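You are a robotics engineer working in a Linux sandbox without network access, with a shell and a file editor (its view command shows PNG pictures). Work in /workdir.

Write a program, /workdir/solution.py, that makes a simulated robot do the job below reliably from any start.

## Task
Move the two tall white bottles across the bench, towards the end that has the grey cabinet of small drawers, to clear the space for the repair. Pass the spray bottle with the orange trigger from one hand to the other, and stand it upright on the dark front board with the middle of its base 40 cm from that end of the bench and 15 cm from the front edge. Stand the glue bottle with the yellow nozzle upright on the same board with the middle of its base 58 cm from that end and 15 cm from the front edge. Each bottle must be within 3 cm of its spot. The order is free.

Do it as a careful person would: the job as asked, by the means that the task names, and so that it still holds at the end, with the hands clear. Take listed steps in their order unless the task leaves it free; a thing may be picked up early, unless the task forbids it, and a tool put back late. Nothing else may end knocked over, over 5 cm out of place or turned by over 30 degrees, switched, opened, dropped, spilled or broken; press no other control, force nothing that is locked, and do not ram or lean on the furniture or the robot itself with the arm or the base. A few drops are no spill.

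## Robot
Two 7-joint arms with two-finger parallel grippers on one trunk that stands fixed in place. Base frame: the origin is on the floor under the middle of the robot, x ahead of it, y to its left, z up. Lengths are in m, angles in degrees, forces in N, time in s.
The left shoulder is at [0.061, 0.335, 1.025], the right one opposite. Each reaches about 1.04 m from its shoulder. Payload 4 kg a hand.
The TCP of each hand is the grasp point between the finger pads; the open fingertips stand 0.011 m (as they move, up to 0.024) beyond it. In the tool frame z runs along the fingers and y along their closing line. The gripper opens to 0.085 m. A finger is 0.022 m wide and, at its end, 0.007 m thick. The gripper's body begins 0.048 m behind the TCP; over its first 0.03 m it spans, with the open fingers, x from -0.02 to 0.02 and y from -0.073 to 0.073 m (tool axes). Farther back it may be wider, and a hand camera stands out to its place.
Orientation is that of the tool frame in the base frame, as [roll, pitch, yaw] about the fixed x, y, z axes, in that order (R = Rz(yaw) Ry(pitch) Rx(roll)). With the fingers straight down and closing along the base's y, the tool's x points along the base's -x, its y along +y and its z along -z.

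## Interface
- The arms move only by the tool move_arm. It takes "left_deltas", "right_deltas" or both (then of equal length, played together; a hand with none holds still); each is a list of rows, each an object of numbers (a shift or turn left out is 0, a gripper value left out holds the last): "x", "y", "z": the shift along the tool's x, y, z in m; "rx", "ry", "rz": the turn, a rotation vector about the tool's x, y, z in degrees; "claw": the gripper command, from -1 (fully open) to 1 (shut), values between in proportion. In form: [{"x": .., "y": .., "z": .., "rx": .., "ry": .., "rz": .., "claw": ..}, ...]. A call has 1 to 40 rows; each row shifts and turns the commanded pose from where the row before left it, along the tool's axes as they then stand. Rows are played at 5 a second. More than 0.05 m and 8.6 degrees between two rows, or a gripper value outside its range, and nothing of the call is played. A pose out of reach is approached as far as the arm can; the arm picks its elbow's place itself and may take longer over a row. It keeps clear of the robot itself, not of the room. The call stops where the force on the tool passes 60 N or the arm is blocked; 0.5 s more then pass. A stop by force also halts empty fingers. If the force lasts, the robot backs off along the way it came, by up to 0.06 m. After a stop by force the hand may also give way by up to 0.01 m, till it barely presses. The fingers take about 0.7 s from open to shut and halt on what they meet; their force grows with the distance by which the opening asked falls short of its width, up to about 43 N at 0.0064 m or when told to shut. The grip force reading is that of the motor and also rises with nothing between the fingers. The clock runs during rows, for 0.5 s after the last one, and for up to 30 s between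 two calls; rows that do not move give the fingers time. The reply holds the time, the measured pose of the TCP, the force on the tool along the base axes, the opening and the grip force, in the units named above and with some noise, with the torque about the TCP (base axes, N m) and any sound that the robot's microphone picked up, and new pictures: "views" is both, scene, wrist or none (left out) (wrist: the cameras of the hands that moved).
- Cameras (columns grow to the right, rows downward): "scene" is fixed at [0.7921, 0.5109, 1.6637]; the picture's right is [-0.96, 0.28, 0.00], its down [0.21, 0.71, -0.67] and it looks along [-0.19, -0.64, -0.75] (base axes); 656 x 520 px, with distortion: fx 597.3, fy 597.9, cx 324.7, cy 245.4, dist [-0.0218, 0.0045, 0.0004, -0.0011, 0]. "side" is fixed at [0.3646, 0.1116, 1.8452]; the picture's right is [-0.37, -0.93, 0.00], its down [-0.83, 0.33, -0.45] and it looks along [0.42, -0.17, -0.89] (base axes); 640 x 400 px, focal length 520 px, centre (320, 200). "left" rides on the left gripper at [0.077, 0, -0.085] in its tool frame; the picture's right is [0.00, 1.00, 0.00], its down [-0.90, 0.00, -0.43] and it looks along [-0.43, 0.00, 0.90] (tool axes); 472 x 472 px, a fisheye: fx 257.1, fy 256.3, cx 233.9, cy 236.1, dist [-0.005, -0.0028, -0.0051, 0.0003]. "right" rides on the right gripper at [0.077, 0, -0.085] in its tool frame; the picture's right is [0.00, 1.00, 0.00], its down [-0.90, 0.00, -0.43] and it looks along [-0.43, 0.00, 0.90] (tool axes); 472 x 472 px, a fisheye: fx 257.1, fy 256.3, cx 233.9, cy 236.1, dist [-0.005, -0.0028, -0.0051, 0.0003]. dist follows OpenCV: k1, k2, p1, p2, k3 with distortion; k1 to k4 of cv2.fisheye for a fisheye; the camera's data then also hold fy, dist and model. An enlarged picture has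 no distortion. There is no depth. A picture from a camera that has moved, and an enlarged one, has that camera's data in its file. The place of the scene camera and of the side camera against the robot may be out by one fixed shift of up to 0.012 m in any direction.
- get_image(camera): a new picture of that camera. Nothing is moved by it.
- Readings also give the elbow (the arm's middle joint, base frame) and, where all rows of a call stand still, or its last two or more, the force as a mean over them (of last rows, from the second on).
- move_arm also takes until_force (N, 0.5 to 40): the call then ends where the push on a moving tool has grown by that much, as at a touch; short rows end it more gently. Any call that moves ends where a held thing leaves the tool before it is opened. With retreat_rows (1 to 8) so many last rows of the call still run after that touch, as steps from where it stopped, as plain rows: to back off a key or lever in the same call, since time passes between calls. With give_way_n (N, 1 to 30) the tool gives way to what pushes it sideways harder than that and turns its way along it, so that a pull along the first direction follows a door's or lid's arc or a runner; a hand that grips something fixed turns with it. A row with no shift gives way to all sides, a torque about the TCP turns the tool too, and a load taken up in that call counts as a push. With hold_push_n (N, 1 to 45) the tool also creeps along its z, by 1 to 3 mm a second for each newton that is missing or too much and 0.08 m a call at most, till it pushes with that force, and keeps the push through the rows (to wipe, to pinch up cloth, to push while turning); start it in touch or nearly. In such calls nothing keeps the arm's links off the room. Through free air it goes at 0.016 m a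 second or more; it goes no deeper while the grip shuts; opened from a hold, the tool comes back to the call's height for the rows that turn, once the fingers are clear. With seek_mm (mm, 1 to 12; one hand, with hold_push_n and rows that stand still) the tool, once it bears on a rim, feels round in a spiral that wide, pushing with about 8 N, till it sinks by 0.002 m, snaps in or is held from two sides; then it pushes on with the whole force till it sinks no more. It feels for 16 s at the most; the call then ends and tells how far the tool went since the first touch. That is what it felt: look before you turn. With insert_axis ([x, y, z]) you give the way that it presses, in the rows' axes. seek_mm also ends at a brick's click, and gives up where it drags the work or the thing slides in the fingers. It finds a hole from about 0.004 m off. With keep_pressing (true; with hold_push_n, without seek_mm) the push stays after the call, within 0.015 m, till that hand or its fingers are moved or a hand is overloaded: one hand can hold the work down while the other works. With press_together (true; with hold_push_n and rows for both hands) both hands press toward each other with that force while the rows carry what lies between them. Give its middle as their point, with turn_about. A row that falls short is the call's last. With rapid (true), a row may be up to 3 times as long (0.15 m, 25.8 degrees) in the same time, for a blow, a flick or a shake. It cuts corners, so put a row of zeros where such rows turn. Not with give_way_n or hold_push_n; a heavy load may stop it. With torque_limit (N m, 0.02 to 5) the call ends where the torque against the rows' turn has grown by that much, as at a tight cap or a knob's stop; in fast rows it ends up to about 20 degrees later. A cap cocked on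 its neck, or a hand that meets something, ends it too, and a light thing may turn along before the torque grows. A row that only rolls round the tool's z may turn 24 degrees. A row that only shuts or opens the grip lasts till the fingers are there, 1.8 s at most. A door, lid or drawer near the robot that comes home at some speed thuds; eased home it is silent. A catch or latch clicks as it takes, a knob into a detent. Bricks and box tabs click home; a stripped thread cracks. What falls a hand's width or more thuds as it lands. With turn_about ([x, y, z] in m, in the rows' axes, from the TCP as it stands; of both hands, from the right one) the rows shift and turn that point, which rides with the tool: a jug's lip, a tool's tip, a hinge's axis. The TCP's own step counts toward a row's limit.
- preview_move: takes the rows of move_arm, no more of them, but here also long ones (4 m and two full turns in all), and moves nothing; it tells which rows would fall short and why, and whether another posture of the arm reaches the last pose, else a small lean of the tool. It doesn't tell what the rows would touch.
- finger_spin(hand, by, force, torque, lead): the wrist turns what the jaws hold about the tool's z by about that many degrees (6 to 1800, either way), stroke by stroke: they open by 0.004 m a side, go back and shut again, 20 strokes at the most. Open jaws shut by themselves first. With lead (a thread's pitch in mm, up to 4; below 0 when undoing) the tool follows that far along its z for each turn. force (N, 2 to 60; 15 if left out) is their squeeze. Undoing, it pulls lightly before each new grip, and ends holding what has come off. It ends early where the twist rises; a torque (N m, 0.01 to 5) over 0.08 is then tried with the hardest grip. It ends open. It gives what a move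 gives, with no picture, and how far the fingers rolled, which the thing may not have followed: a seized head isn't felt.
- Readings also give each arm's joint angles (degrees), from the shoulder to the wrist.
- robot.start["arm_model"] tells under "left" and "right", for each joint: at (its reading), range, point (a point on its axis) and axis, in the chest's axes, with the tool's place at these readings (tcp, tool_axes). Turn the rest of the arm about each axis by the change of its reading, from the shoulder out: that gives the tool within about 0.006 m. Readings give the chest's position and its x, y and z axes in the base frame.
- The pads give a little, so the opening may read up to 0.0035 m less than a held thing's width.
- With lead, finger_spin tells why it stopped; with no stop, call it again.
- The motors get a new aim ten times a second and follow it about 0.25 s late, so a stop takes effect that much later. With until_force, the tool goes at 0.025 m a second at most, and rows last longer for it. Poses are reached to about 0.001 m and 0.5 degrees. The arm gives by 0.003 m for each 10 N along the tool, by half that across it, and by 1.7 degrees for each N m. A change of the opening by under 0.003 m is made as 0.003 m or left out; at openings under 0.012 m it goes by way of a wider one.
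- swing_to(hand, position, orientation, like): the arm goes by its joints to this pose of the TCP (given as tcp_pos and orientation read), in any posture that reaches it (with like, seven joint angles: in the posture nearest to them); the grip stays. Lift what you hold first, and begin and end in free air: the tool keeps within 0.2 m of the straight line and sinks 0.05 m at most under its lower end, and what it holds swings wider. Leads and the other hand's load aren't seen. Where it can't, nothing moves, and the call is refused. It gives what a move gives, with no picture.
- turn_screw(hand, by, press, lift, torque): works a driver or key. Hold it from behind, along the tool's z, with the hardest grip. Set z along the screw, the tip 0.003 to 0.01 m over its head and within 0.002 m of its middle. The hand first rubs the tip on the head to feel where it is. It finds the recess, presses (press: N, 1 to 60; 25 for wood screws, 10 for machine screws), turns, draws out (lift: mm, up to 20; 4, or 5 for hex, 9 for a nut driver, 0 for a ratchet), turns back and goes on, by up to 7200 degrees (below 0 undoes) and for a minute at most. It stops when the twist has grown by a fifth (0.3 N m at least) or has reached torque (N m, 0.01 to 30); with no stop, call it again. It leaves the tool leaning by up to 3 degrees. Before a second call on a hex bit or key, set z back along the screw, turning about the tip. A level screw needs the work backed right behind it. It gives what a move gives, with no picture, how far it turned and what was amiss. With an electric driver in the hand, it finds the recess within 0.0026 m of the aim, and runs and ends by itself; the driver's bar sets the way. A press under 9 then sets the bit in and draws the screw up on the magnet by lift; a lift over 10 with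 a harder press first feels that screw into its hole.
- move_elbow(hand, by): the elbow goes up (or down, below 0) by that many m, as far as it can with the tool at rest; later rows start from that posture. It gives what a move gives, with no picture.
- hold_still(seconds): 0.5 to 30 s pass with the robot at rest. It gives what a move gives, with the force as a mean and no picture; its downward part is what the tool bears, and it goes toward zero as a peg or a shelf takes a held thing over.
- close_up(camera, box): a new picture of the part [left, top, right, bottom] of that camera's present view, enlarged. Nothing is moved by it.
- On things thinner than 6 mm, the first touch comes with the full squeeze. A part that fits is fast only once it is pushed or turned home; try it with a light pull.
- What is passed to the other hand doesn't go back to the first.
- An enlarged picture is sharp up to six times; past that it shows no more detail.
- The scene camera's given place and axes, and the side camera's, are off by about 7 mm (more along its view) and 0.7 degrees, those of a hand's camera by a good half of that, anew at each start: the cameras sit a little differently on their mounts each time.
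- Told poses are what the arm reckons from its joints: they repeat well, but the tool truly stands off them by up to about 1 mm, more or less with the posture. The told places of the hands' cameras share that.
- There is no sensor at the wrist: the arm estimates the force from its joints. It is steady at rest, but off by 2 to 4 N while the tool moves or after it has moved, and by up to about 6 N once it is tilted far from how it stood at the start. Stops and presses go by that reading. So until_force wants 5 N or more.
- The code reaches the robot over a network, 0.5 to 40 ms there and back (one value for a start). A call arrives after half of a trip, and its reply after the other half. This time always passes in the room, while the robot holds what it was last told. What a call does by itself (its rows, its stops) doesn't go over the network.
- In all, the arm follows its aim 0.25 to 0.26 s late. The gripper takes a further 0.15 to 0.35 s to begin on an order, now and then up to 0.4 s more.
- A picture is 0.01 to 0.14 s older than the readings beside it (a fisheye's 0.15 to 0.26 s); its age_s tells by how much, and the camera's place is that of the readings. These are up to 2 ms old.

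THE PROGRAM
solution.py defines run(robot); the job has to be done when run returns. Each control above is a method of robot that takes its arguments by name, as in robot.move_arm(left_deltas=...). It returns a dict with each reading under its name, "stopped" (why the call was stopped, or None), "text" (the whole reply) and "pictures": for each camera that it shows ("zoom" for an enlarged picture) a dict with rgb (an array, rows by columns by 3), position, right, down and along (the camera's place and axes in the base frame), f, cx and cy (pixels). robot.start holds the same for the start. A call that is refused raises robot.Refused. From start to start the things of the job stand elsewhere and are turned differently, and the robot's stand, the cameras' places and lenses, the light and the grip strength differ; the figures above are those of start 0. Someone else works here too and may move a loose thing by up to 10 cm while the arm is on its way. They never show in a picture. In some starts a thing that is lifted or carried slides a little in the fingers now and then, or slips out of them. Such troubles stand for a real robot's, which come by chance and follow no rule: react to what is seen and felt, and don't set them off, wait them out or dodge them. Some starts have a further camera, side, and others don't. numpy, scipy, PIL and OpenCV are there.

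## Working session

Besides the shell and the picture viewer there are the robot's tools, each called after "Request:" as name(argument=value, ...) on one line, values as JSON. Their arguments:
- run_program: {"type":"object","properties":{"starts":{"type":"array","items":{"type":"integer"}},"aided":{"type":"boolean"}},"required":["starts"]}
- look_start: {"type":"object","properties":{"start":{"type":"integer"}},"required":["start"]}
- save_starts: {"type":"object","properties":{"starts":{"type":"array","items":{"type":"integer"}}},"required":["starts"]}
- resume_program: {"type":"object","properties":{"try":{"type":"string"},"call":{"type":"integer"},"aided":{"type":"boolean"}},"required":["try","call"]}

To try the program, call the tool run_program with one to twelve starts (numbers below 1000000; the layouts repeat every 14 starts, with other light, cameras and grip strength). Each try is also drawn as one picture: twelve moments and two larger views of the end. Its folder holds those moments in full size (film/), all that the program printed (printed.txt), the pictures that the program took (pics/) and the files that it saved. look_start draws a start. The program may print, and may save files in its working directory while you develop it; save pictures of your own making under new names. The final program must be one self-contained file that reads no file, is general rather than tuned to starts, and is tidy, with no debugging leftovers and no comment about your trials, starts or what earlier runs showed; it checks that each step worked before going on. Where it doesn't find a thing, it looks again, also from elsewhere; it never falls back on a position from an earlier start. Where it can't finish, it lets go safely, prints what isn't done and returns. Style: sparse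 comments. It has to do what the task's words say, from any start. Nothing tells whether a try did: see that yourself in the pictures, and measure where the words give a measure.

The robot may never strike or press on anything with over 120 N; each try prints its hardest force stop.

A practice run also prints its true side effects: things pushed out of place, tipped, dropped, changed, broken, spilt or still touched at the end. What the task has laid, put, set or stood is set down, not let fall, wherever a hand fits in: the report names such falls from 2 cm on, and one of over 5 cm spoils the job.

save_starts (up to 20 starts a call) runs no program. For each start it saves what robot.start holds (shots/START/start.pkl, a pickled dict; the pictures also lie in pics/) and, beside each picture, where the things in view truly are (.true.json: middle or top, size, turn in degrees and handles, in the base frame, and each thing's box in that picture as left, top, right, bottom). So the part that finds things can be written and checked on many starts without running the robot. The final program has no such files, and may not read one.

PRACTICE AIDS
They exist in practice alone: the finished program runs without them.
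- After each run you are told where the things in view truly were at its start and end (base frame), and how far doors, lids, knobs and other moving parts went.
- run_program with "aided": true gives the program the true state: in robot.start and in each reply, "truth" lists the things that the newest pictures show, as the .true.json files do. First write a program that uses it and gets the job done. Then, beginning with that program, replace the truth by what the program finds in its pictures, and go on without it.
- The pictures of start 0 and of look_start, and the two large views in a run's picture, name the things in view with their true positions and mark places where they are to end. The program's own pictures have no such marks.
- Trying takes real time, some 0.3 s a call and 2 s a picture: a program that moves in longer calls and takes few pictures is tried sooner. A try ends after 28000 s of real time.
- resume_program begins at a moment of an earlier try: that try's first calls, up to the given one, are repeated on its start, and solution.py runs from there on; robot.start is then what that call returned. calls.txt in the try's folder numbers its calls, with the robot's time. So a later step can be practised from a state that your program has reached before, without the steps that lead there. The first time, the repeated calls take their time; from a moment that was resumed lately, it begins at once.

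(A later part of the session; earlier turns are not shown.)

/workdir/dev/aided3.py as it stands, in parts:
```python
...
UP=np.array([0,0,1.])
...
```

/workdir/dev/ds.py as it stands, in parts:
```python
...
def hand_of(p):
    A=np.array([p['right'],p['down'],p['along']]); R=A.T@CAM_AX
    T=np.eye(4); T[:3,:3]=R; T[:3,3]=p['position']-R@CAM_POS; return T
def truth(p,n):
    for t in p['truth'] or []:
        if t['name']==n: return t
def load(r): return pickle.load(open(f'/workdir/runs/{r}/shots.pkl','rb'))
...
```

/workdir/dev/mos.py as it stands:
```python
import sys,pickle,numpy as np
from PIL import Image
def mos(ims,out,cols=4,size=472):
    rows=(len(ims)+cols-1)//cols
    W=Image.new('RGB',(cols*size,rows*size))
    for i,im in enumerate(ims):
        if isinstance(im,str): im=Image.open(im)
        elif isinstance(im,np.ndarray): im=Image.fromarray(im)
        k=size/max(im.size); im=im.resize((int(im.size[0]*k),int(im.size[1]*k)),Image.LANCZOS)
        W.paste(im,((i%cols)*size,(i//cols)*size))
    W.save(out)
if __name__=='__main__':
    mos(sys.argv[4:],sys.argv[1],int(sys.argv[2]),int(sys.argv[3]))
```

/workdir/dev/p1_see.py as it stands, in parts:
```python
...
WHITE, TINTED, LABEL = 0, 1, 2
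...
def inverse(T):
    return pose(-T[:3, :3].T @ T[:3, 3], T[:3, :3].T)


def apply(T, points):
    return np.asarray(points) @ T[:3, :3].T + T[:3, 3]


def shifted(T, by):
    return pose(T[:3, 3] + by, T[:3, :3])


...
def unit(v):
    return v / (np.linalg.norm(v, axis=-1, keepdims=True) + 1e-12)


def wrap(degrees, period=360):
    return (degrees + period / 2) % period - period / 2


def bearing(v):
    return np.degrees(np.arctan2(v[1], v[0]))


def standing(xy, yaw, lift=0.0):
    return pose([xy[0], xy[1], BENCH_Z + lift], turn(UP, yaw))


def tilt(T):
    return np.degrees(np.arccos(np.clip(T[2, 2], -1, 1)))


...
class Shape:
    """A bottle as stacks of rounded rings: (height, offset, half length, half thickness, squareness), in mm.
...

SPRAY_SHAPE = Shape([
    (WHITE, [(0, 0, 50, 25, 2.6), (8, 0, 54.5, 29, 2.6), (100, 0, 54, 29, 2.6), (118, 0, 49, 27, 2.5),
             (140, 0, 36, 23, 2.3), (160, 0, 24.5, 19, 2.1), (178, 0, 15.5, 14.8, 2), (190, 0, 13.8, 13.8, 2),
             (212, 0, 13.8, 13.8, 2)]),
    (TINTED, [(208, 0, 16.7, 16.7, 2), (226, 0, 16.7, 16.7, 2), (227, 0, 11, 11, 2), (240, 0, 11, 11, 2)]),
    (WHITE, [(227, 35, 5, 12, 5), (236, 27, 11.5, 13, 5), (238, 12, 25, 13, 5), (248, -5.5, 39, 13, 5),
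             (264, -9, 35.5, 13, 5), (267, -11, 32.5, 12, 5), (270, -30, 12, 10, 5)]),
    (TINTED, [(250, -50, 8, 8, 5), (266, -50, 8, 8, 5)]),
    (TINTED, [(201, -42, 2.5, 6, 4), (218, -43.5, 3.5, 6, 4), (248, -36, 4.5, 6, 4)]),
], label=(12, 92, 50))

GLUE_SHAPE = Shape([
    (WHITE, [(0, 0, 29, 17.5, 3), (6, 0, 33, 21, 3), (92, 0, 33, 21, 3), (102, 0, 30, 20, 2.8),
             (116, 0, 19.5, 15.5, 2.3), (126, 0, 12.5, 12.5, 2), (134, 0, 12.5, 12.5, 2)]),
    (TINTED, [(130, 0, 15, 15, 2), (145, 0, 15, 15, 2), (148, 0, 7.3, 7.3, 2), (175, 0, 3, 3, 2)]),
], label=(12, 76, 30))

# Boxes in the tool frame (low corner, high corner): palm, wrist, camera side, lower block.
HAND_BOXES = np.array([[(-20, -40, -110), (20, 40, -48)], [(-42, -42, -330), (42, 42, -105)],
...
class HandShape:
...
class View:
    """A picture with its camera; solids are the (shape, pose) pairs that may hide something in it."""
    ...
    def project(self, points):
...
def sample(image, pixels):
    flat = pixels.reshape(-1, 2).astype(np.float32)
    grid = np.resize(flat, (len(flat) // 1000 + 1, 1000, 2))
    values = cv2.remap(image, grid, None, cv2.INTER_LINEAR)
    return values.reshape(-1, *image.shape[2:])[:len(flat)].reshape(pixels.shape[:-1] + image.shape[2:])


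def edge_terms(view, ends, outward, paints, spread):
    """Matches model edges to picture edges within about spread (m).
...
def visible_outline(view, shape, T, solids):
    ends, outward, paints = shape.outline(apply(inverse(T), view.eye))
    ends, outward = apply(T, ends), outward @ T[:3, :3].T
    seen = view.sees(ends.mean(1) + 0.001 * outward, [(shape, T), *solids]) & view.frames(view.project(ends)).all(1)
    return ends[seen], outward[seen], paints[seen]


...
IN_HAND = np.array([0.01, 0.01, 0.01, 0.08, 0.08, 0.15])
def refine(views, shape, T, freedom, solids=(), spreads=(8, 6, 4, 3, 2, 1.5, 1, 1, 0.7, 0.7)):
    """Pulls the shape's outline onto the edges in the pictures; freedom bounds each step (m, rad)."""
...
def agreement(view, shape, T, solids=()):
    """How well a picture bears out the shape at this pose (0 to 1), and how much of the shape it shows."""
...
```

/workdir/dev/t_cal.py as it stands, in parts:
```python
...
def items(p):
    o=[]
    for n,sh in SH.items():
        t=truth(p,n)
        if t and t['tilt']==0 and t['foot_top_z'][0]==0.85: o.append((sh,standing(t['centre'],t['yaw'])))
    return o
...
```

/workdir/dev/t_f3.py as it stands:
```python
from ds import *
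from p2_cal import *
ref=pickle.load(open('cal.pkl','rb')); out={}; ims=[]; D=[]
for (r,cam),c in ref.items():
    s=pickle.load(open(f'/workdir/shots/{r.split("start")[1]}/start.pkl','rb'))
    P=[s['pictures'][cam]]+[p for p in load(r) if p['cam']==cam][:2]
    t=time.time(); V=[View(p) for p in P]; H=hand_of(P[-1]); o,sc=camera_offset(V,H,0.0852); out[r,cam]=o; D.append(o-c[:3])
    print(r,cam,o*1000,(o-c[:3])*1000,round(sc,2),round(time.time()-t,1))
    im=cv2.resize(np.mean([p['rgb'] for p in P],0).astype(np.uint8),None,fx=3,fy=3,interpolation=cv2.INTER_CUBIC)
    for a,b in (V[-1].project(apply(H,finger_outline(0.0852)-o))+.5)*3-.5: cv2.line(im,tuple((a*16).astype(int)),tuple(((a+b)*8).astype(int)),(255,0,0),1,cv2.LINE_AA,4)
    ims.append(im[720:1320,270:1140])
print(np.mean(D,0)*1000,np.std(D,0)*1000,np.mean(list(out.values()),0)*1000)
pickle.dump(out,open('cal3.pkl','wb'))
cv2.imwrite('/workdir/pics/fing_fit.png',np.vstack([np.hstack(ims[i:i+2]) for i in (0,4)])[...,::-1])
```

View /workdir/pics/fing_fit.png

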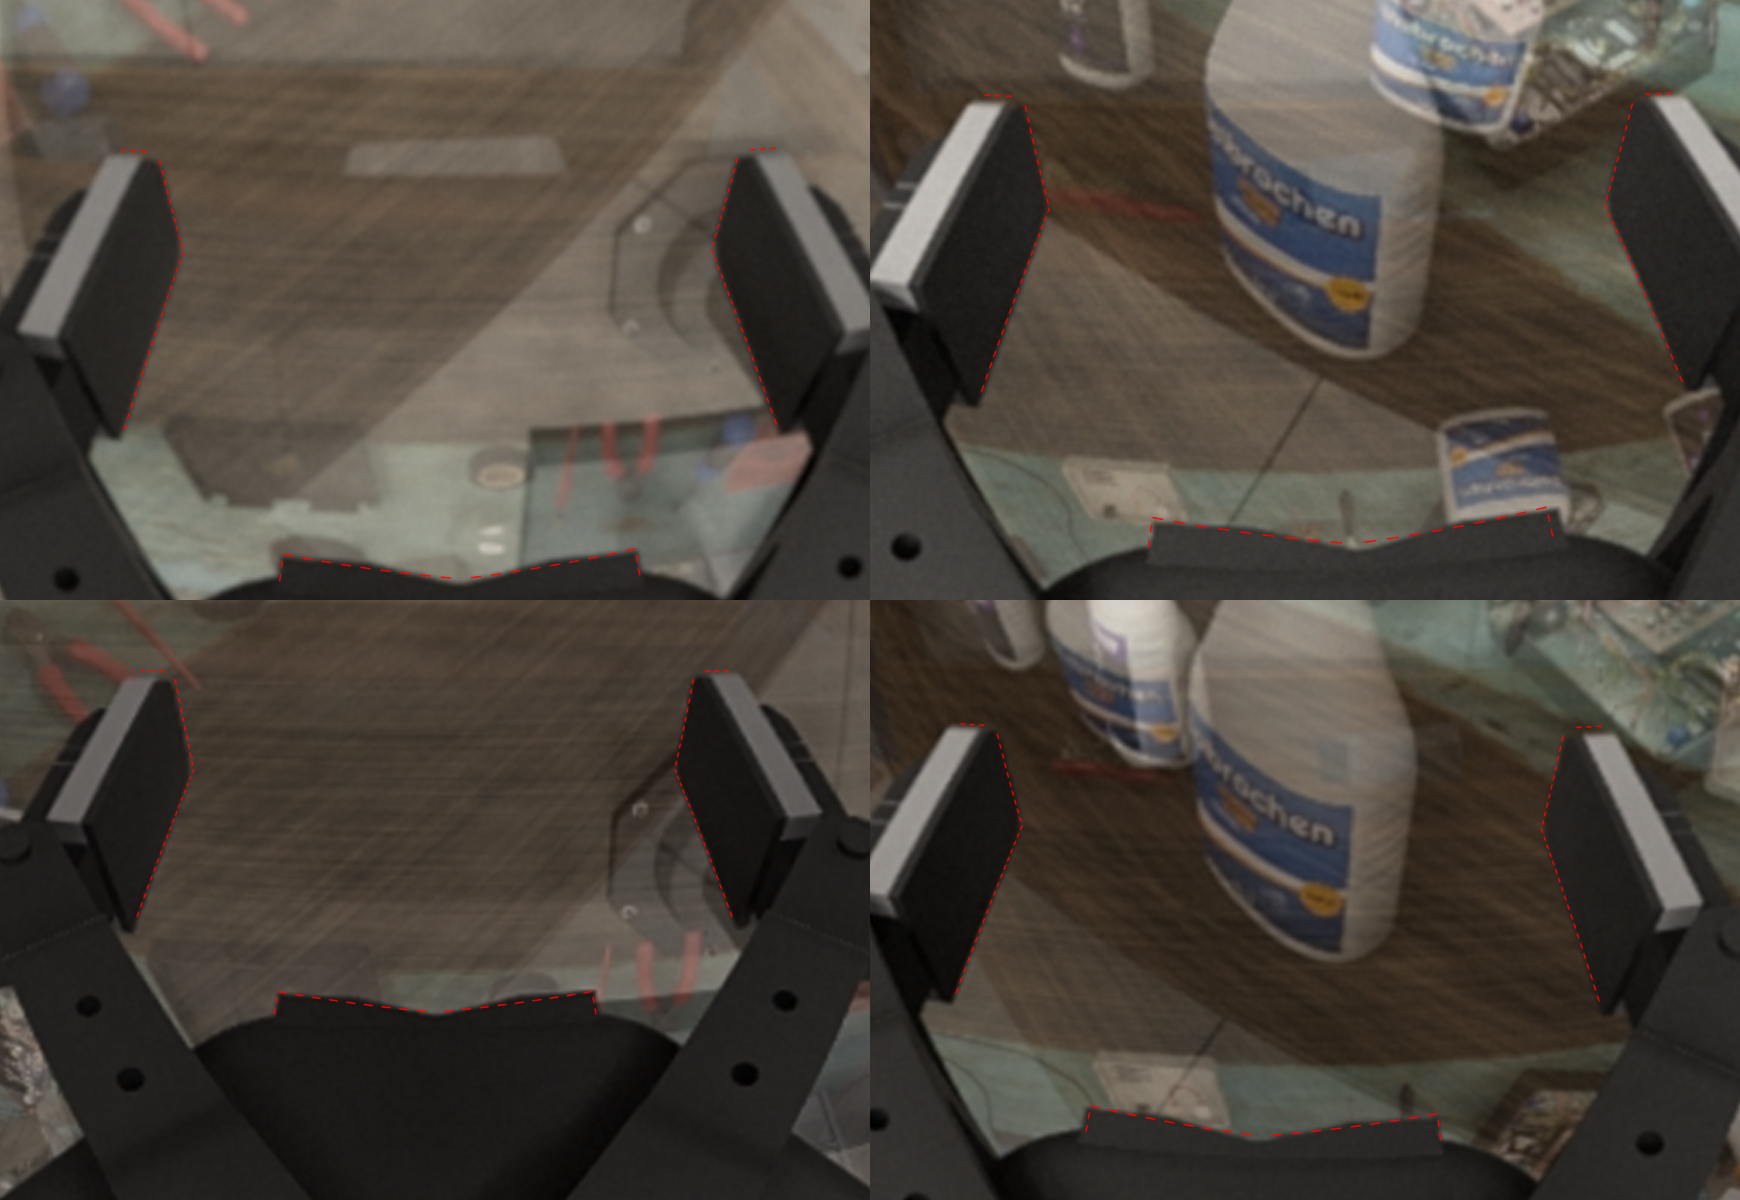

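```bash
cd /workdir/dev; cat > p2_cal.py <<'E'
from p1_see import *
#<<

def finger_outline(gap, q=(9.5, 9, -11, 10.5, -26.5, 4.5, 16.4, -45.7, 9, 2.2)):
    """Short pieces of the open gripper's inner outline in the tool frame: pad tip, pad edge, notch of the palm."""
    y = gap * 500
    top, a, b, t, r, nx, ny, nz, nf, nd = q
    pad = [(top, y + 6, t), (a, y, t), (b, y, t), (b, y, r)]
    palm = [(nx, ny, nz - 3), (nx, ny, nz), (nx, nf, nz), (nx, 0, nz - nd)]
    cuts = [np.linspace(a, b, 2 + int(np.linalg.norm(np.subtract(b, a)) / step))
            for line, step in ((pad, 3), (palm, 1)) for a, b in zip(line, line[1:])]
    half = np.concatenate([np.stack([c[:-1], c[1:]], 1) for c in cuts]) / 1000
    return np.concatenate([half, half[:, ::-1] * [1, -1, 1]])


def camera_offset(views, hand, gap, **k):
    """How far a hand camera sits off its told place (tool axes), judged by the dark fingers in its pictures."""
    slopes = np.array([np.dstack(np.gradient(np.sqrt(view.rgb.mean(2)))) for view in views])
    field = (slopes / np.hypot(np.linalg.norm(slopes, axis=-1, keepdims=True), 0.03)).mean(0)
    best = np.zeros(3)
    for step, count, blur in ((0.002, 10, 2.0), (0.0007, 4, 1.0), (0.0002, 4, 0.7)):
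        offsets = best + step * np.array(list(product(range(-count, count + 1), repeat=3)))
        ends = views[-1].project(apply(hand, finger_outline(gap, **k) - offsets[:, None, None]))
        found = sample(cv2.GaussianBlur(field, (0, 0), blur), ends.mean(2))
        score = (found * unit(ends[:, :, 1] - ends[:, :, 0]) * [1, -1]).sum(-1).mean(1)
        best = offsets[score.argmax()]
    return best, score.max()
E
python t_f3.py
```

```text
009_start10 left [-0.7 -2.5 10.7] [0.98 0.44 1.64] 0.55 0.6
009_start10 right [-10.8  -4.2  11.5] [ 1.24  0.02 -0.48] 0.43 0.4
009_start11 left [ 0.8  4.  -2.8] [-0.72 -3.96  1.5 ] 0.4 0.4
009_start11 right [ 4.7  1.8 -6. ] [ 2.39 -0.4   0.62] 0.37 0.4
009_start12 left [-3.8 -0.2 -7.3] [1.45 0.89 3.59] 0.43 0.4
009_start12 right [-2.2  3.8  6.9] [1.66 0.07 0.12] 0.42 0.5
009_start13 left [ 0.1 -0.9  3.3] [ 1.92 -1.23  0.63] 0.41 0.4
009_start13 right [ 0.3  0.  -1.6] [-0.06 -0.21 -0.93] 0.35 0.4
009_start2 left [ 1.3 -0.7 -6.4] [ 1.3  -0.32  0.81] 0.46 0.4
009_start2 right [ 2.4  3.3 -6.6] [-1.    1.64 -2.74] 0.41 0.4
009_start3 left [-5.7  2.9  7.2] [2.93 0.22 3.45] 0.48 0.4
009_start3 right [2.4 0.7 3.8] [ 0.09  2.6  -0.51] 0.34 0.4
009_start4 left [ 4.8 -0.7 -7.5] [-1.19 -0.87  1.86] 0.47 0.4
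009_start4 right [-3.2 -0.7  4. ] [ 2.63 -0.18  0.62] 0.36 0.4
009_start5 left [-0.3  0.3 -5.5] [ 1.35 -1.02  3.3 ] 0.44 0.5
009_start5 right [-2.5  0.7  2. ] [ 2.22 -0.16  0.3 ] 0.37 0.4
009_start7 left [-1.6 -1.1 -2. ] [ 1.36 -1.66  2.34] 0.43 0.4
009_start7 right [-0.3 -3.8 -1.5] [ 1.27  1.26 -2.72] 0.4 0.4
010_start1 left [-2.4  0.  -1.8] [-0.37 -1.16  1.33] 0.53 0.4
010_start1 right [-1.6  3.3  8.9] [ 1.77 -1.23  1.84] 0.4 0.4
010_start11 left [ 0.8  4.  -2.8] [-1.98 -4.31  0.65] 0.4 0.4
010_start11 right [ 4.5  1.8 -6. ] [2.7  0.37 1.02] 0.38 0.4
010_start14 left [-3.9 -1.3 -6.6] [-2.56 -1.35 -1.82] 0.49 0.4
010_start14 right [-4.7 -2.9  4.2] [ 2.23 -0.09  0.77] 0.44 0.5
010_start15 left [-8.7  2.5  4.7] [ 1.68 -1.23  4.11] 0.52 0.4
010_start15 right [ 0.9  2.9 -7.1] [ 1.51 -0.29  0.32] 0.36 0.4
010_start16 left [-7.1  2.5  3.1] [ 1.71 -1.77  1.56] 0.53 0.4
010_start16 right [-0.5 -1.2 -0.4] [-1.11  3.43 -0.98] 0.41 0.4
010_start17 left [-0.9 -0.9 -4. ] [ 0.82 -0.01 -0.05] 0.44 0.4
010_start17 right [-0.5  2.9 -1.8] [ 1.11  4.45 -0.58] 0.41 0.4
010_start8 left [-5.8 -1.  12.7] [-0.49 -1.04  3.12] 0.45 0.4
010_start8 right [ 2.2 -2.  -2. ] [ 2.39 -2.01  0.34] 0.41 0.4
010_start9 left [-1.1  0.9 -3.6] [ 0.5  -3.7   1.19] 0.46 0.4
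010_start9 right [-4.1 -2.3  1.8] [0.67 0.99 0.24] 0.39 0.5
[ 0.89 -0.35  0.78] [1.37 1.79 1.63] [-1.39  0.35  0.04]
```

```bash
cd /workdir/dev; cat > p3_find.py <<'E'
from p2_cal import *
#<<

def credit(views, shape, T, solids=()):
    marks, shares = np.array([agreement(view, shape, T, solids) for view in views]).T
    return marks @ shares / max(shares.sum(), 0.3)


def likely_places(views, shape, count=4):
    """Places on the bench where the pictures show a tinted collar over a white body at the right heights."""
    grid = np.mgrid[0.4:1.2:0.005, -0.9:0.9:0.005, BENCH_Z:BENCH_Z + 0.5].reshape(3, -1).T
    score = 0
    for view in views:
        tinted, white = (sample(image, view.project(grid[:, None] + np.outer(heights, UP))).mean(1)
                         for image, heights in ((view.tinted, shape.tinted_at), (view.white, shape.white_at)))
        score = score + tinted * white ** 2
    for _ in range(count):
        if score.max() > 0.15:
            place = grid[score.argmax()]
            score[np.linalg.norm(grid - place, axis=1) < 0.03] = 0
            yield place


def find_standing(views, shape, solids=()):
    best, best_credit = None, 0.0
    for place in likely_places(views, shape):
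        rough = [refine(views, shape, standing(place, yaw), ON_BOARD, solids, (8, 5, 3, 2)) for yaw in range(0, shape.period, 45)]
        T = refine(views, shape, max(rough, key=lambda T: credit(views, shape, T, solids)), ON_BOARD, solids, (3, 2, 2, 1.5, 1, 1, 0.7, 0.7))
        mark = credit(views, shape, T, solids)
        if mark > best_credit:
            best, best_credit = T, mark
        if mark > 0.75:
            break
    return best, best_credit
SPRAY_SHAPE.tinted_at=[0.212,0.221]; SPRAY_SHAPE.white_at=[0.11,0.135,0.16,0.19,0.256]; SPRAY_SHAPE.period=360
GLUE_SHAPE.tinted_at=[0.138,0.152]; GLUE_SHAPE.white_at=[0.085,0.1,0.112]; GLUE_SHAPE.period=180
E
cat >> ds.py <<'E'
_c={}
def view_of(M,r,p,gap=0.085,extra=()):
    if not _c: _c.update(pickle.load(open('/workdir/dev/cal3.pkl','rb')))
    H=hand_of(p); return M.View(p,H[:3,:3]@_c[r,p['cam']],[(M.HandShape(gap),H),*extra])
RUNS=sorted({k[0] for k in pickle.load(open('/workdir/dev/cal3.pkl','rb'))})
E
cat > t_find.py <<'E'
from ds import *
import p3_find as M
from p3_find import *
SH={'spray bottle':SPRAY_SHAPE,'glue bottle':GLUE_SHAPE}
for r in RUNS:
    S=load(r); P=[p for p in S if p['tag']=='survey'][:2]
    V=[view_of(M,r,p) for p in P]; sol=[]
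    for n,sh in SH.items():
        t=truth(P[0],n); t0=time.time(); T,c=find_standing(V,sh,sol); dt=time.time()-t0
        if T is None: print(r,n,'none'); continue
        e=lambda T:(str(((T[:2,3]-t['centre'][:2])*1000).round(1)),round(wrap(bearing(T[:,0])-t['yaw'],sh.period)))
        line=[r,n[:4],*e(T),round(c,2),[round(agreement(v,sh,T,sol)[0],2) for v in V],round(dt,1)]
        for p in S:
            if p['tag'].startswith(n[:4]):
                v=[view_of(M,r,p)]; T=refine(v,sh,T,ON_BOARD); line+=['|',*e(T),round(credit(v,sh,T),2)]
        print(*line); sol=[(sh,T)]
E
python t_find.py
```

```text
009_start10 spra [-2.4  0.6] 0 0.68 [0.72, 0.64] 1.7 | [-0.8 -1.7] 1 0.82 | [-0.7  0.3] 1 0.81 | [ 0.2 -1. ] 2 0.8
009_start10 glue [-4.   2.3] 4 0.64 [0.68, 0.6] 0.6 | [-1.5 -0.8] 2 0.62 | [-0.4 -1.7] 5 0.65 | [-0.1 -3. ] 1 0.62
009_start11 spra [ 0.  -4.9] 1 0.48 [0.76, 0.21] 1.8 | [ 0.6 -2.7] 0 0.83 | [ 0.4 -2.4] 0 0.84 | [ 0.6 -3.4] 1 0.8
009_start11 glue [-1.8 -7.1] 0 0.45 [0.55, 0.36] 0.7 | [ 2.7 -1. ] -1 0.86 | [ 2.5 -0.6] 0 0.89 | [ 3.3 -0.5] 0 0.92
009_start12 spra [ 0.1 -1.8] 1 0.59 [0.8, 0.37] 1.7 | [-2.  -4.5] -1 0.79 | [-0.5 -1.6] 0 0.79 | [ 0.3 -0.5] 2 0.74
009_start12 glue [0.6 1.1] -3 0.49 [0.82, 0.17] 0.6 | [0.6 2.3] -8 0.85 | [1.4 0.9] -5 0.87 | [1.2 2.2] -1 0.83
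009_start13 spra [ 0.9 -1.8] 0 0.7 [0.84, 0.55] 1.8 | [-1.6 -2. ] -1 0.8 | [ 0.3 -0.9] 0 0.78 | [ 0.4 -2.5] 1 0.74
009_start13 glue [ 2.5 -0.3] 4 0.63 [0.75, 0.51] 0.6 | [1.4 1.3] -1 0.79 | [ 2.7 -0.2] -2 0.83 | [ 1.9 -0.2] -1 0.83
009_start2 spra [-2.8 -4.8] 0 0.68 [0.87, 0.5] 1.6 | [-1.7 -5.2] 0 0.79 | [-2.1 -4.7] 0 0.79 | [ 0.8 -4.3] 2 0.71
009_start2 glue [-2.4 -1.8] -1 0.57 [0.83, 0.34] 0.6 | [ 1.8 -5.4] -2 0.66 | [ 1.7 -3.3] -1 0.69 | [ 0.4 -4.5] -4 0.68
009_start3 spra [ 2.1 -4.2] 1 0.68 [0.73, 0.63] 1.6 | [ 0.7 -4.6] 0 0.8 | [ 1.8 -2.5] 0 0.8 | [ 2.3 -2.6] 1 0.74
009_start3 glue [ 2.9 -1.2] 0 0.61 [0.86, 0.48] 0.6 | [ 2.  -2.4] -2 0.77 | [ 3.7 -2.9] -1 0.76 | [ 3.9 -2.3] -1 0.81
009_start4 spra [-1.3  3. ] 1 0.56 [0.85, 0.28] 1.7 | [-0.3  2.7] 1 0.8 | [0.4 1.7] 1 0.73 | [ 0.5 -0.2] 2 0.75
009_start4 glue [-3.3  5.4] 5 0.48 [0.76, 0.21] 0.6 | [1.7 5.1] -1 0.89 | [1.4 4.1] -1 0.9 | [2.  2.8] 1 0.87
009_start5 spra [-1.6 -1.3] 1 0.68 [0.86, 0.5] 1.7 | [-2.1 -2.1] 1 0.83 | [-0.  -1.7] 1 0.8 | [ 0.3 -1.7] 2 0.78
009_start5 glue [-1.   1.7] 4 0.6 [0.85, 0.36] 0.6 | [-0.1  1.3] 1 0.87 | [0.5 1.8] 2 0.88 | [1.2 2.4] 2 0.91
009_start7 spra [-2.  -2.9] 0 0.65 [0.82, 0.48] 1.6 | [-3.5 -6.1] 0 0.81 | [-0.1 -1.8] 1 0.82 | [ 0.9 -2.1] 2 0.79
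009_start7 glue [-1.8  0.8] -4 0.62 [0.84, 0.4] 0.5 | [ 2.3 -1.7] 4 0.66 | [ 2.1 -2. ] 3 0.66 | [ 2.6 -1.7] 2 0.58
010_start1 spra [-9.6 -4.5] 1 0.53 [0.74, 0.32] 1.5 | [-3.6 -0.8] 0 0.73 | [-2.1 -1.8] 0 0.79 | [2.  0.3] 2 0.75
010_start1 glue [-8.2 -0.4] 5 0.46 [0.72, 0.22] 0.6 | [-1.5  2.6] 0 0.85 | [-0.9  4.1] 0 0.85 | [0.8 3.8] 1 0.82
010_start11 spra [ 0.3 -4.3] 1 0.44 [0.76, 0.12] 1.6 | [ 0.4 -3.8] 0 0.77 | [ 1.  -3.4] 0 0.79 | [ 1.4 -3.3] 1 0.81
010_start11 glue [-1.2 -5. ] -1 0.4 [0.64, 0.18] 0.6 | [ 2.2 -1.7] -1 0.88 | [ 3.4 -0.9] 0 0.9 | [ 2.6 -0.2] 0 0.94
010_start14 spra [ 4.3 -0.6] 1 0.48 [0.9, 0.05] 1.5 | [ 0.7 -0.7] 1 0.78 | [ 0.5 -1.4] 0 0.75 | [ 1.5 -1.9] 1 0.74
010_start14 glue [-1.6 -3.9] 2 0.34 [0.53, 0.15] 0.6 | [3.3 2.7] 0 0.86 | [3.6 2.1] 0 0.89 | [2.2 2.1] 0 0.89
010_start15 spra [-1.2 -4. ] 2 0.61 [0.65, 0.56] 1.5 | [ 0.2 -2.4] 1 0.76 | [ 1.8 -1.8] 1 0.78 | [ 0.6 -2.4] 1 0.72
010_start15 glue [-1.1 -4.6] 1 0.5 [0.49, 0.52] 0.6 | [3.1 2.9] -2 0.86 | [1.1 2.2] -1 0.87 | [1.5 2.2] 0 0.89
010_start16 spra [ 2.5 -1.6] 1 0.67 [0.73, 0.62] 1.6 | [ 0.8 -1.6] 0 0.74 | [ 1.8 -2.6] 1 0.75 | [ 2.4 -3.1] 2 0.69
010_start16 glue [ 1.4 -0.8] 7 0.63 [0.64, 0.62] 0.6 | [ 2.3 -2.5] 3 0.65 | [ 1.8 -1.3] 3 0.58 | [ 3.6 -4.1] 2 0.54
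010_start17 spra [-3.   0.3] 4 0.53 [0.57, 0.49] 1.6 | [-0.9 -0.8] 0 0.74 | [2.5 0.9] 1 0.74 | [ 0.9 -0.6] 2 0.7
010_start17 glue [-7.1  1.1] -3 0.44 [0.42, 0.46] 0.6 | [ 0.5 -2.2] -1 0.72 | [-1.2 -1.1] -1 0.68 | [-0.1 -1.4] -2 0.76
010_start8 spra [-1.4 -0.9] 2 0.63 [0.75, 0.5] 1.7 | [0.1 0.3] 1 0.77 | [0.1 0.7] 1 0.77 | [0.8 0.2] 2 0.77
010_start8 glue [-4.9 -3.5] 1 0.55 [0.52, 0.58] 0.6 | [1. 5.] -2 0.93 | [-0.3  4.8] -2 0.96 | [0.4 4. ] 0 0.9
010_start9 spra [ 6.1 -3.3] 1 0.5 [0.81, 0.18] 1.7 | [ 2.9 -2.1] 0 0.78 | [ 2.4 -3.5] 0 0.76 | [ 1.2 -2.6] 1 0.74
010_start9 glue [  0.6 -10.4] -4 0.44 [0.35, 0.53] 0.6 | [4.6 2.6] 1 0.86 | [3.3 1.1] 0 0.88 | [2.7 1.1] 0 0.9
```

```bash
cd /workdir/dev; cat > t_tune.py <<'E'
from ds import *
import p3_find as M
from p3_find import *
SH={'spray bottle':SPRAY_SHAPE,'glue bottle':GLUE_SHAPE}
PAINT={'spray bottle':[0,1,0,1,1],'glue bottle':[0,1]}; LAB={'spray bottle':(12,92,50),'glue bottle':(12,76,30)}
class Fixed(Shape):
    counts=None
    def _mesh(s,rings):
        cnt=s.counts.pop(0)
        rows = [np.linspace(a, b, n, endpoint=False) for a, b,n in zip(rings, rings[1:],cnt)]
        shrink = np.array([[1, 1, k, k, 1] for k in (0.01, 0.5)])
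        z, offset, a, b, power = np.vstack([rings[0] * shrink, *rows, rings[-1], rings[-1] * shrink[::-1]]).T[..., None]
        angle = np.linspace(0, 2 * np.pi, 40, endpoint=False)
        c, s = np.cos(angle), np.sin(angle)
        r = (abs(c) ** power + abs(s) ** power) ** (-1 / power)
        return np.dstack([offset + a * r * c, b * r * s, z + 0 * r])
def build(n,x):
    ref=SH[n]; Fixed.counts=[(np.diff(r[:,0])/0.007).astype(int)+1 for r in ref.parts]
    parts=np.split(x.reshape(-1,5),np.cumsum([len(r) for r in ref.parts])[:-1]); return Fixed(list(zip(PAINT[n],parts)),LAB[n])
def basis(n):
    B=[];x=X0[n].reshape(-1,5); k=0
    for pi,r in enumerate(SH[n].parts):
        for ri in range(len(r)):
            def add(cols,s):
                b=np.zeros_like(x); b[k,cols]=s; B.append(b.ravel())
            if x[k,0]>0: add([0],1)
            if pi>=2: add([1],1)
            if x[k,2]==x[k,3] and x[k,4]==2: add([2,3],1)
            else: add([2],1);add([3],1);add([4],0.15)
            k+=1
    return np.array(B)
X0={n:(np.vstack(s.parts)*[1e3,1e3,1e3,1e3,1]).ravel() for n,s in SH.items()}; X={n:v.copy() for n,v in X0.items()}; B={n:basis(n) for n in SH}; A={n:np.zeros(len(B[n])) for n in SH}
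data=[]
for r in RUNS:
    for p in load(r):
        if p['cam'] in('left','right') and p['tag'] in ('survey','spray16','spray8','spray0','glue15','glue8','glue0','placed','gplaced','take14','take7'):
            v=None
            it={n:standing(t['centre'],t['yaw'],t['foot_top_z'][0]-.85) for n in SH for t in [truth(p,n)] if t and t['tilt']<=0.5}
            for n,T in it.items():
                if np.linalg.norm(T[:3,3]+UP*.1-p['position'])<0.45 and not (p['tag'].startswith('take')):
                    v=v or view_of(M,r,p); data.append([r,p['cam'],v,n,T,[(SH[m],U) for m,U in it.items() if m!=n],np.zeros(3)])
print(len(data))
for it,sp in enumerate((2,1.5,1,1,0.7,0.7,0.5,0.5)):
  for n in SH:
    sh=build(n,X[n]); mid=sh.ends.mean(1); D=np.array([(build(n,X[n]+b*.01).ends.mean(1)-mid)/.01 for b in B[n]]); tree=cKDTree(mid)
    H=np.eye(len(D))*150; g=-H@A[n]; sup=[]
    for d in data:
        r,cam,v,m,T,sol,sft=d
        if m!=n: continue
        T=shifted(T,sft); o=visible_outline(v,sh,T,sol)
        if len(o[0])<10: continue
        gain,miss,w,l,s=edge_terms(v,*o,sp/1000); sup.append(np.average(s,weights=l))
        idx=tree.query(apply(inverse(T),o[0].mean(1)))[1]
        J=np.einsum('nj,knj->nk',gain@T[:3,:3],D[:,idx])
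        P=np.eye(3)*25/0.0015**2; C=gain.T@(gain*w[:,None])+P; E=J.T@(gain*w[:,None]); c=gain.T@(miss*w)-P@sft
        H+=J.T@(J*w[:,None])-E@np.linalg.solve(C,E.T); g+=J.T@(miss*w)-E@np.linalg.solve(C,c); d[6]=sft+np.linalg.solve(C,c)
    A[n]+=1.2*np.linalg.solve(H,g); X[n]=X0[n]+A[n]@B[n]; print(it,n,np.mean(sup),np.mean([d[6] for d in data if d[3]==n],0)*1000,np.std([d[6] for d in data if d[3]==n],0)*1000)
for n in SH:
    for r in build(n,X[n]).parts: print([tuple(float(a) for a in q) for q in (r*[1e3,1e3,1e3,1e3,1]).round(1)])
E
time python t_tune.py
```

```text
253
0 spray bottle 0.8985875797227818 [ 0.37 -0.61  0.3 ] [0.79 0.68 0.59]
0 glue bottle 0.902545953884395 [0.28 0.24 0.81] [0.88 0.85 0.49]
1 spray bottle 0.9124662308153683 [ 0.31 -0.89  0.35] [1.   0.98 0.72]
1 glue bottle 0.9076903477042372 [-0.06  0.15  0.54] [1.05 0.78 0.59]
2 spray bottle 0.9068002560582774 [ 0.33 -1.    0.35] [1.11 1.1  0.79]
2 glue bottle 0.9004320916185651 [-0.1   0.14  0.55] [1.18 0.85 0.67]
3 spray bottle 0.9093229218924598 [ 0.37 -1.02  0.35] [1.15 1.14 0.82]
3 glue bottle 0.9008827698422831 [-0.07  0.16  0.55] [1.24 0.89 0.7 ]
4 spray bottle 0.9042207072476316 [ 0.38 -1.08  0.35] [1.18 1.19 0.85]
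4 glue bottle 0.8963400947519259 [-0.06  0.16  0.58] [1.29 0.93 0.73]
5 spray bottle 0.9052724719444643 [ 0.39 -1.1   0.36] [1.2  1.21 0.86]
5 glue bottle 0.8960465425192957 [-0.03  0.16  0.58] [1.32 0.95 0.74]
6 spray bottle 0.9025244898459548 [ 0.4  -1.14  0.36] [1.21 1.23 0.87]
6 glue bottle 0.8930035441300473 [-0.02  0.17  0.6 ] [1.34 0.96 0.75]
7 spray bottle 0.9032537508302778 [ 0.4  -1.15  0.36] [1.21 1.24 0.87]
7 glue bottle 0.8923241860208014 [-0.    0.17  0.61] [1.35 0.97 0.76]
[(0.0, 0.0, 48.7, 25.1, 2.6), (7.5, 0.0, 53.7, 29.8, 2.5), (100.0, 0.0, 53.6, 29.0, 2.5), (117.2, 0.0, 48.1, 26.1, 2.4), (139.5, 0.0, 35.8, 21.2, 2.3), (160.3, 0.0, 24.5, 20.2, 2.2), (178.1, 0.0, 15.1, 15.3, 2.0), (189.9, 0.0, 13.4, 13.4, 2.0), (211.6, 0.0, 14.0, 14.0, 2.0)]
[(207.8, 0.0, 16.3, 16.3, 2.0), (225.7, 0.0, 16.1, 16.1, 2.0), (227.1, 0.0, 11.0, 11.0, 2.0), (240.0, 0.0, 10.6, 10.6, 2.0)]
[(228.8, 34.3, 4.5, 13.0, 5.0), (237.2, 27.4, 12.4, 12.6, 5.0), (239.4, 12.6, 26.1, 13.0, 5.0), (248.8, -4.2, 40.9, 14.2, 5.0), (264.1, -7.9, 37.3, 14.0, 5.0), (266.2, -11.7, 33.0, 12.8, 5.0), (269.1, -30.8, 12.3, 10.6, 5.0)]
[(251.2, -50.1, 7.9, 8.2, 5.0), (265.9, -50.4, 8.0, 8.3, 5.0)]
[(200.9, -41.4, 2.6, 6.4, 4.0), (218.1, -43.4, 3.8, 6.9, 4.0), (248.0, -36.1, 4.5, 6.7, 4.0)]
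[(0.0, 0.0, 29.1, 17.5, 3.0), (5.5, 0.0, 33.1, 21.1, 2.9), (92.2, 0.0, 32.3, 20.9, 2.9), (101.5, 0.0, 30.1, 19.4, 2.8), (116.0, 0.0, 19.8, 15.7, 2.3), (126.7, 0.0, 13.7, 13.7, 2.0), (134.8, 0.0, 14.8, 14.8, 2.0)]
[(132.4, 0.0, 14.4, 14.4, 2.0), (147.2, 0.0, 14.4, 14.4, 2.0), (149.1, 0.0, 7.6, 7.6, 2.0), (174.1, 0.0, 3.2, 3.2, 2.0)]
real	0m13.740s
user	0m18.794s
sys	0m1.135s
```

```bash
cd /workdir/dev; python - <<'E'
import re
s=open('p1_see.py').read()
a=s.index('SPRAY_SHAPE = '); b=s.index('# Boxes in the tool frame')
s=s[:a]+'''SPRAY_SHAPE = Shape([
    (WHITE, [(0, 0, 48.7, 25, 2.6), (7.5, 0, 53.7, 29.6, 2.5), (100, 0, 53.6, 29, 2.5), (117, 0, 48, 26, 2.4),
             (139.5, 0, 35.8, 21.5, 2.3), (160, 0, 24.5, 19.5, 2.2), (178, 0, 15.2, 15.2, 2), (190, 0, 13.5, 13.5, 2),
             (212, 0, 14, 14, 2)]),
    (TINTED, [(208, 0, 16.3, 16.3, 2), (226, 0, 16.2, 16.2, 2), (227, 0, 11, 11, 2), (240, 0, 11, 11, 2)]),
    (WHITE, [(229, 34.3, 4.5, 13, 5), (237, 27.4, 12.4, 13, 5), (239, 12.6, 26, 13, 5), (249, -4.2, 41, 14, 5),
             (264, -8, 37.3, 14, 5), (266, -11.7, 33, 13, 5), (269, -31, 12.3, 10.6, 5)]),
    (TINTED, [(251, -50, 8, 8, 5), (266, -50, 8, 8, 5)]),
    (TINTED, [(201, -41.4, 2.6, 6.5, 4), (218, -43.4, 3.8, 6.8, 4), (248, -36, 4.5, 6.8, 4)]),
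], label=(12, 92, 50))

GLUE_SHAPE = Shape([
    (WHITE, [(0, 0, 29, 17.5, 3), (5.5, 0, 33, 21, 2.9), (92, 0, 32.3, 21, 2.9), (101.5, 0, 30, 19.4, 2.8),
             (116, 0, 19.8, 15.7, 2.3), (127, 0, 13.7, 13.7, 2), (134, 0, 13.7, 13.7, 2)]),
    (TINTED, [(132, 0, 14.5, 14.5, 2), (147, 0, 14.5, 14.5, 2), (149, 0, 7.6, 7.6, 2), (174, 0, 3.2, 3.2, 2)]),
], label=(12, 76, 30))

'''+s[b:]
open('p1_see.py','w').write(s)
E
cat > t_held.py <<'E'
from ds import *
import p3_find as M
from p3_find import *
rng=np.random.default_rng(0); res={}
for r in RUNS:
    S=load(r)
    for p in S:
        k=(p['tag'],p['cam'])
        gap={('held','right'):.03,('meet','right'):.03,('passed','left'):.056,('gheld','left'):.04,('gheld','right'):.04,('take14','left'):.085,('take7','left'):.085,('over','right'):.085,('meet','left'):.085}.get(k)
        if not gap: continue
        n,sh=('glue bottle',GLUE_SHAPE) if p['tag']=='gheld' else ('spray bottle',SPRAY_SHAPE)
        t=truth(p,n)
        if not t or t['tilt']>1.5: continue
        T0=standing(t['centre'],t['yaw'],t['foot_top_z'][0]-.85)
        v=[view_of(M,r,p,gap)]; t0=time.time(); T=refine(v,sh,shifted(T0,rng.normal(0,.004,3)),IN_HAND); 
        res.setdefault(k,[]).append([*(T-T0)[:3,3]*1000,tilt(T),wrap(bearing(T[:,0])-t['yaw']),credit(v,sh,T),time.time()-t0])
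for k,v in res.items(): v=np.array(v); print(k,len(v),'\n mean',v.mean(0),'\n sd  ',v.std(0),'\n min ',v.min(0),'\n max ',v.max(0))
ims=[]
for r in RUNS[::2]:
    p=load(r)[0]; v=view_of(M,r,p); g=np.mgrid[1.05:0.4:-0.00125,1.0:0.2:-0.00125,0.85:1].reshape(3,520,640).transpose(1,2,0)
    ims.append((sample(v.rgb,v.project(g))*255).astype(np.uint8))
cv2.imwrite('/workdir/pics/corners.png',np.vstack([np.hstack(ims[i:i+3]) for i in (0,3,6)])[...,::-1])
E
python t_held.py
```

```text
('held', 'right') 73 
 mean [ 1.4  -1.82  0.88  0.72  0.42  0.76  0.09] 
 sd   [2.02 1.55 0.61 0.26 0.45 0.03 0.  ] 
 min  [-3.37 -4.7  -0.64  0.05 -0.71  0.69  0.09] 
 max  [5.22 1.96 2.04 1.22 1.29 0.84 0.1 ]
('meet', 'left') 13 
 mean [ 0.75 -0.8   2.86  0.59 -0.03  0.66  0.05] 
 sd   [1.85 2.29 1.56 0.34 0.46 0.07 0.  ] 
 min  [-2.59 -4.93  0.35  0.16 -0.68  0.51  0.04] 
 max  [3.39 2.88 5.54 1.24 0.85 0.74 0.05]
('meet', 'right') 13 
 mean [ 0.78 -1.34  0.67  0.58  0.48  0.75  0.1 ] 
 sd   [1.82 1.61 0.82 0.34 0.32 0.05 0.  ] 
 min  [-2.2  -4.   -0.8   0.08  0.02  0.64  0.09] 
 max  [4.29 2.37 2.15 1.26 0.95 0.81 0.1 ]
('take14', 'left') 13 
 mean [ 1.98 -2.37  1.26  0.96  1.31  0.44  0.06] 
 sd   [0.93 1.85 1.1  0.26 0.31 0.08 0.  ] 
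 min  [ 0.54 -5.41 -0.9   0.55  0.79  0.31  0.05] 
 max  [3.76 0.68 2.62 1.42 1.75 0.58 0.06]
('take7', 'left') 13 
 mean [ 3.56 -1.9   1.42  1.3   4.15  0.46  0.05] 
 sd   [1.25 2.08 1.47 0.31 1.9  0.11 0.  ] 
 min  [ 1.31 -6.13 -1.16  0.83  0.92  0.31  0.05] 
 max  [5.32 1.75 4.72 1.82 6.16 0.71 0.06]
('passed', 'left') 12 
 mean [ 0.18 -6.11  0.17  2.62 -1.91  0.7   0.03] 
 sd   [2.23 3.69 1.04 1.9  1.8  0.05 0.  ] 
 min  [ -3.92 -16.68  -1.1    0.65  -5.39   0.61   0.03] 
 max  [ 3.49 -2.59  2.76  8.01  0.97  0.76  0.04]
('over', 'right') 11 
 mean [-1.02 -2.4   1.24  0.82  0.77  0.76  0.05] 
 sd   [2.92 1.74 1.76 0.5  0.57 0.02 0.  ] 
 min  [-6.97 -5.8  -1.24  0.13 -0.45  0.71  0.04] 
 max  [2.73 0.55 3.59 1.89 1.46 0.79 0.05]
('gheld', 'left') 12 
 mean [ 1.98 -1.52  0.24  0.77  0.97  0.65  0.06] 
 sd   [1.69 1.   0.47 0.35 0.86 0.09 0.  ] 
 min  [-2.6  -2.72 -0.66  0.35 -0.07  0.52  0.05] 
 max  [3.76 0.35 1.13 1.45 2.95 0.8  0.06]
('gheld', 'right') 20 
 mean [ 1.68  1.52  0.47  1.22 -0.03  0.73  0.06] 
 sd   [2.46 2.29 0.66 0.57 2.56 0.12 0.  ] 
 min  [-3.8  -5.02 -0.64  0.32 -5.95  0.42  0.05] 
 max  [5.85 4.48 1.52 2.45 7.93 0.86 0.06]
```

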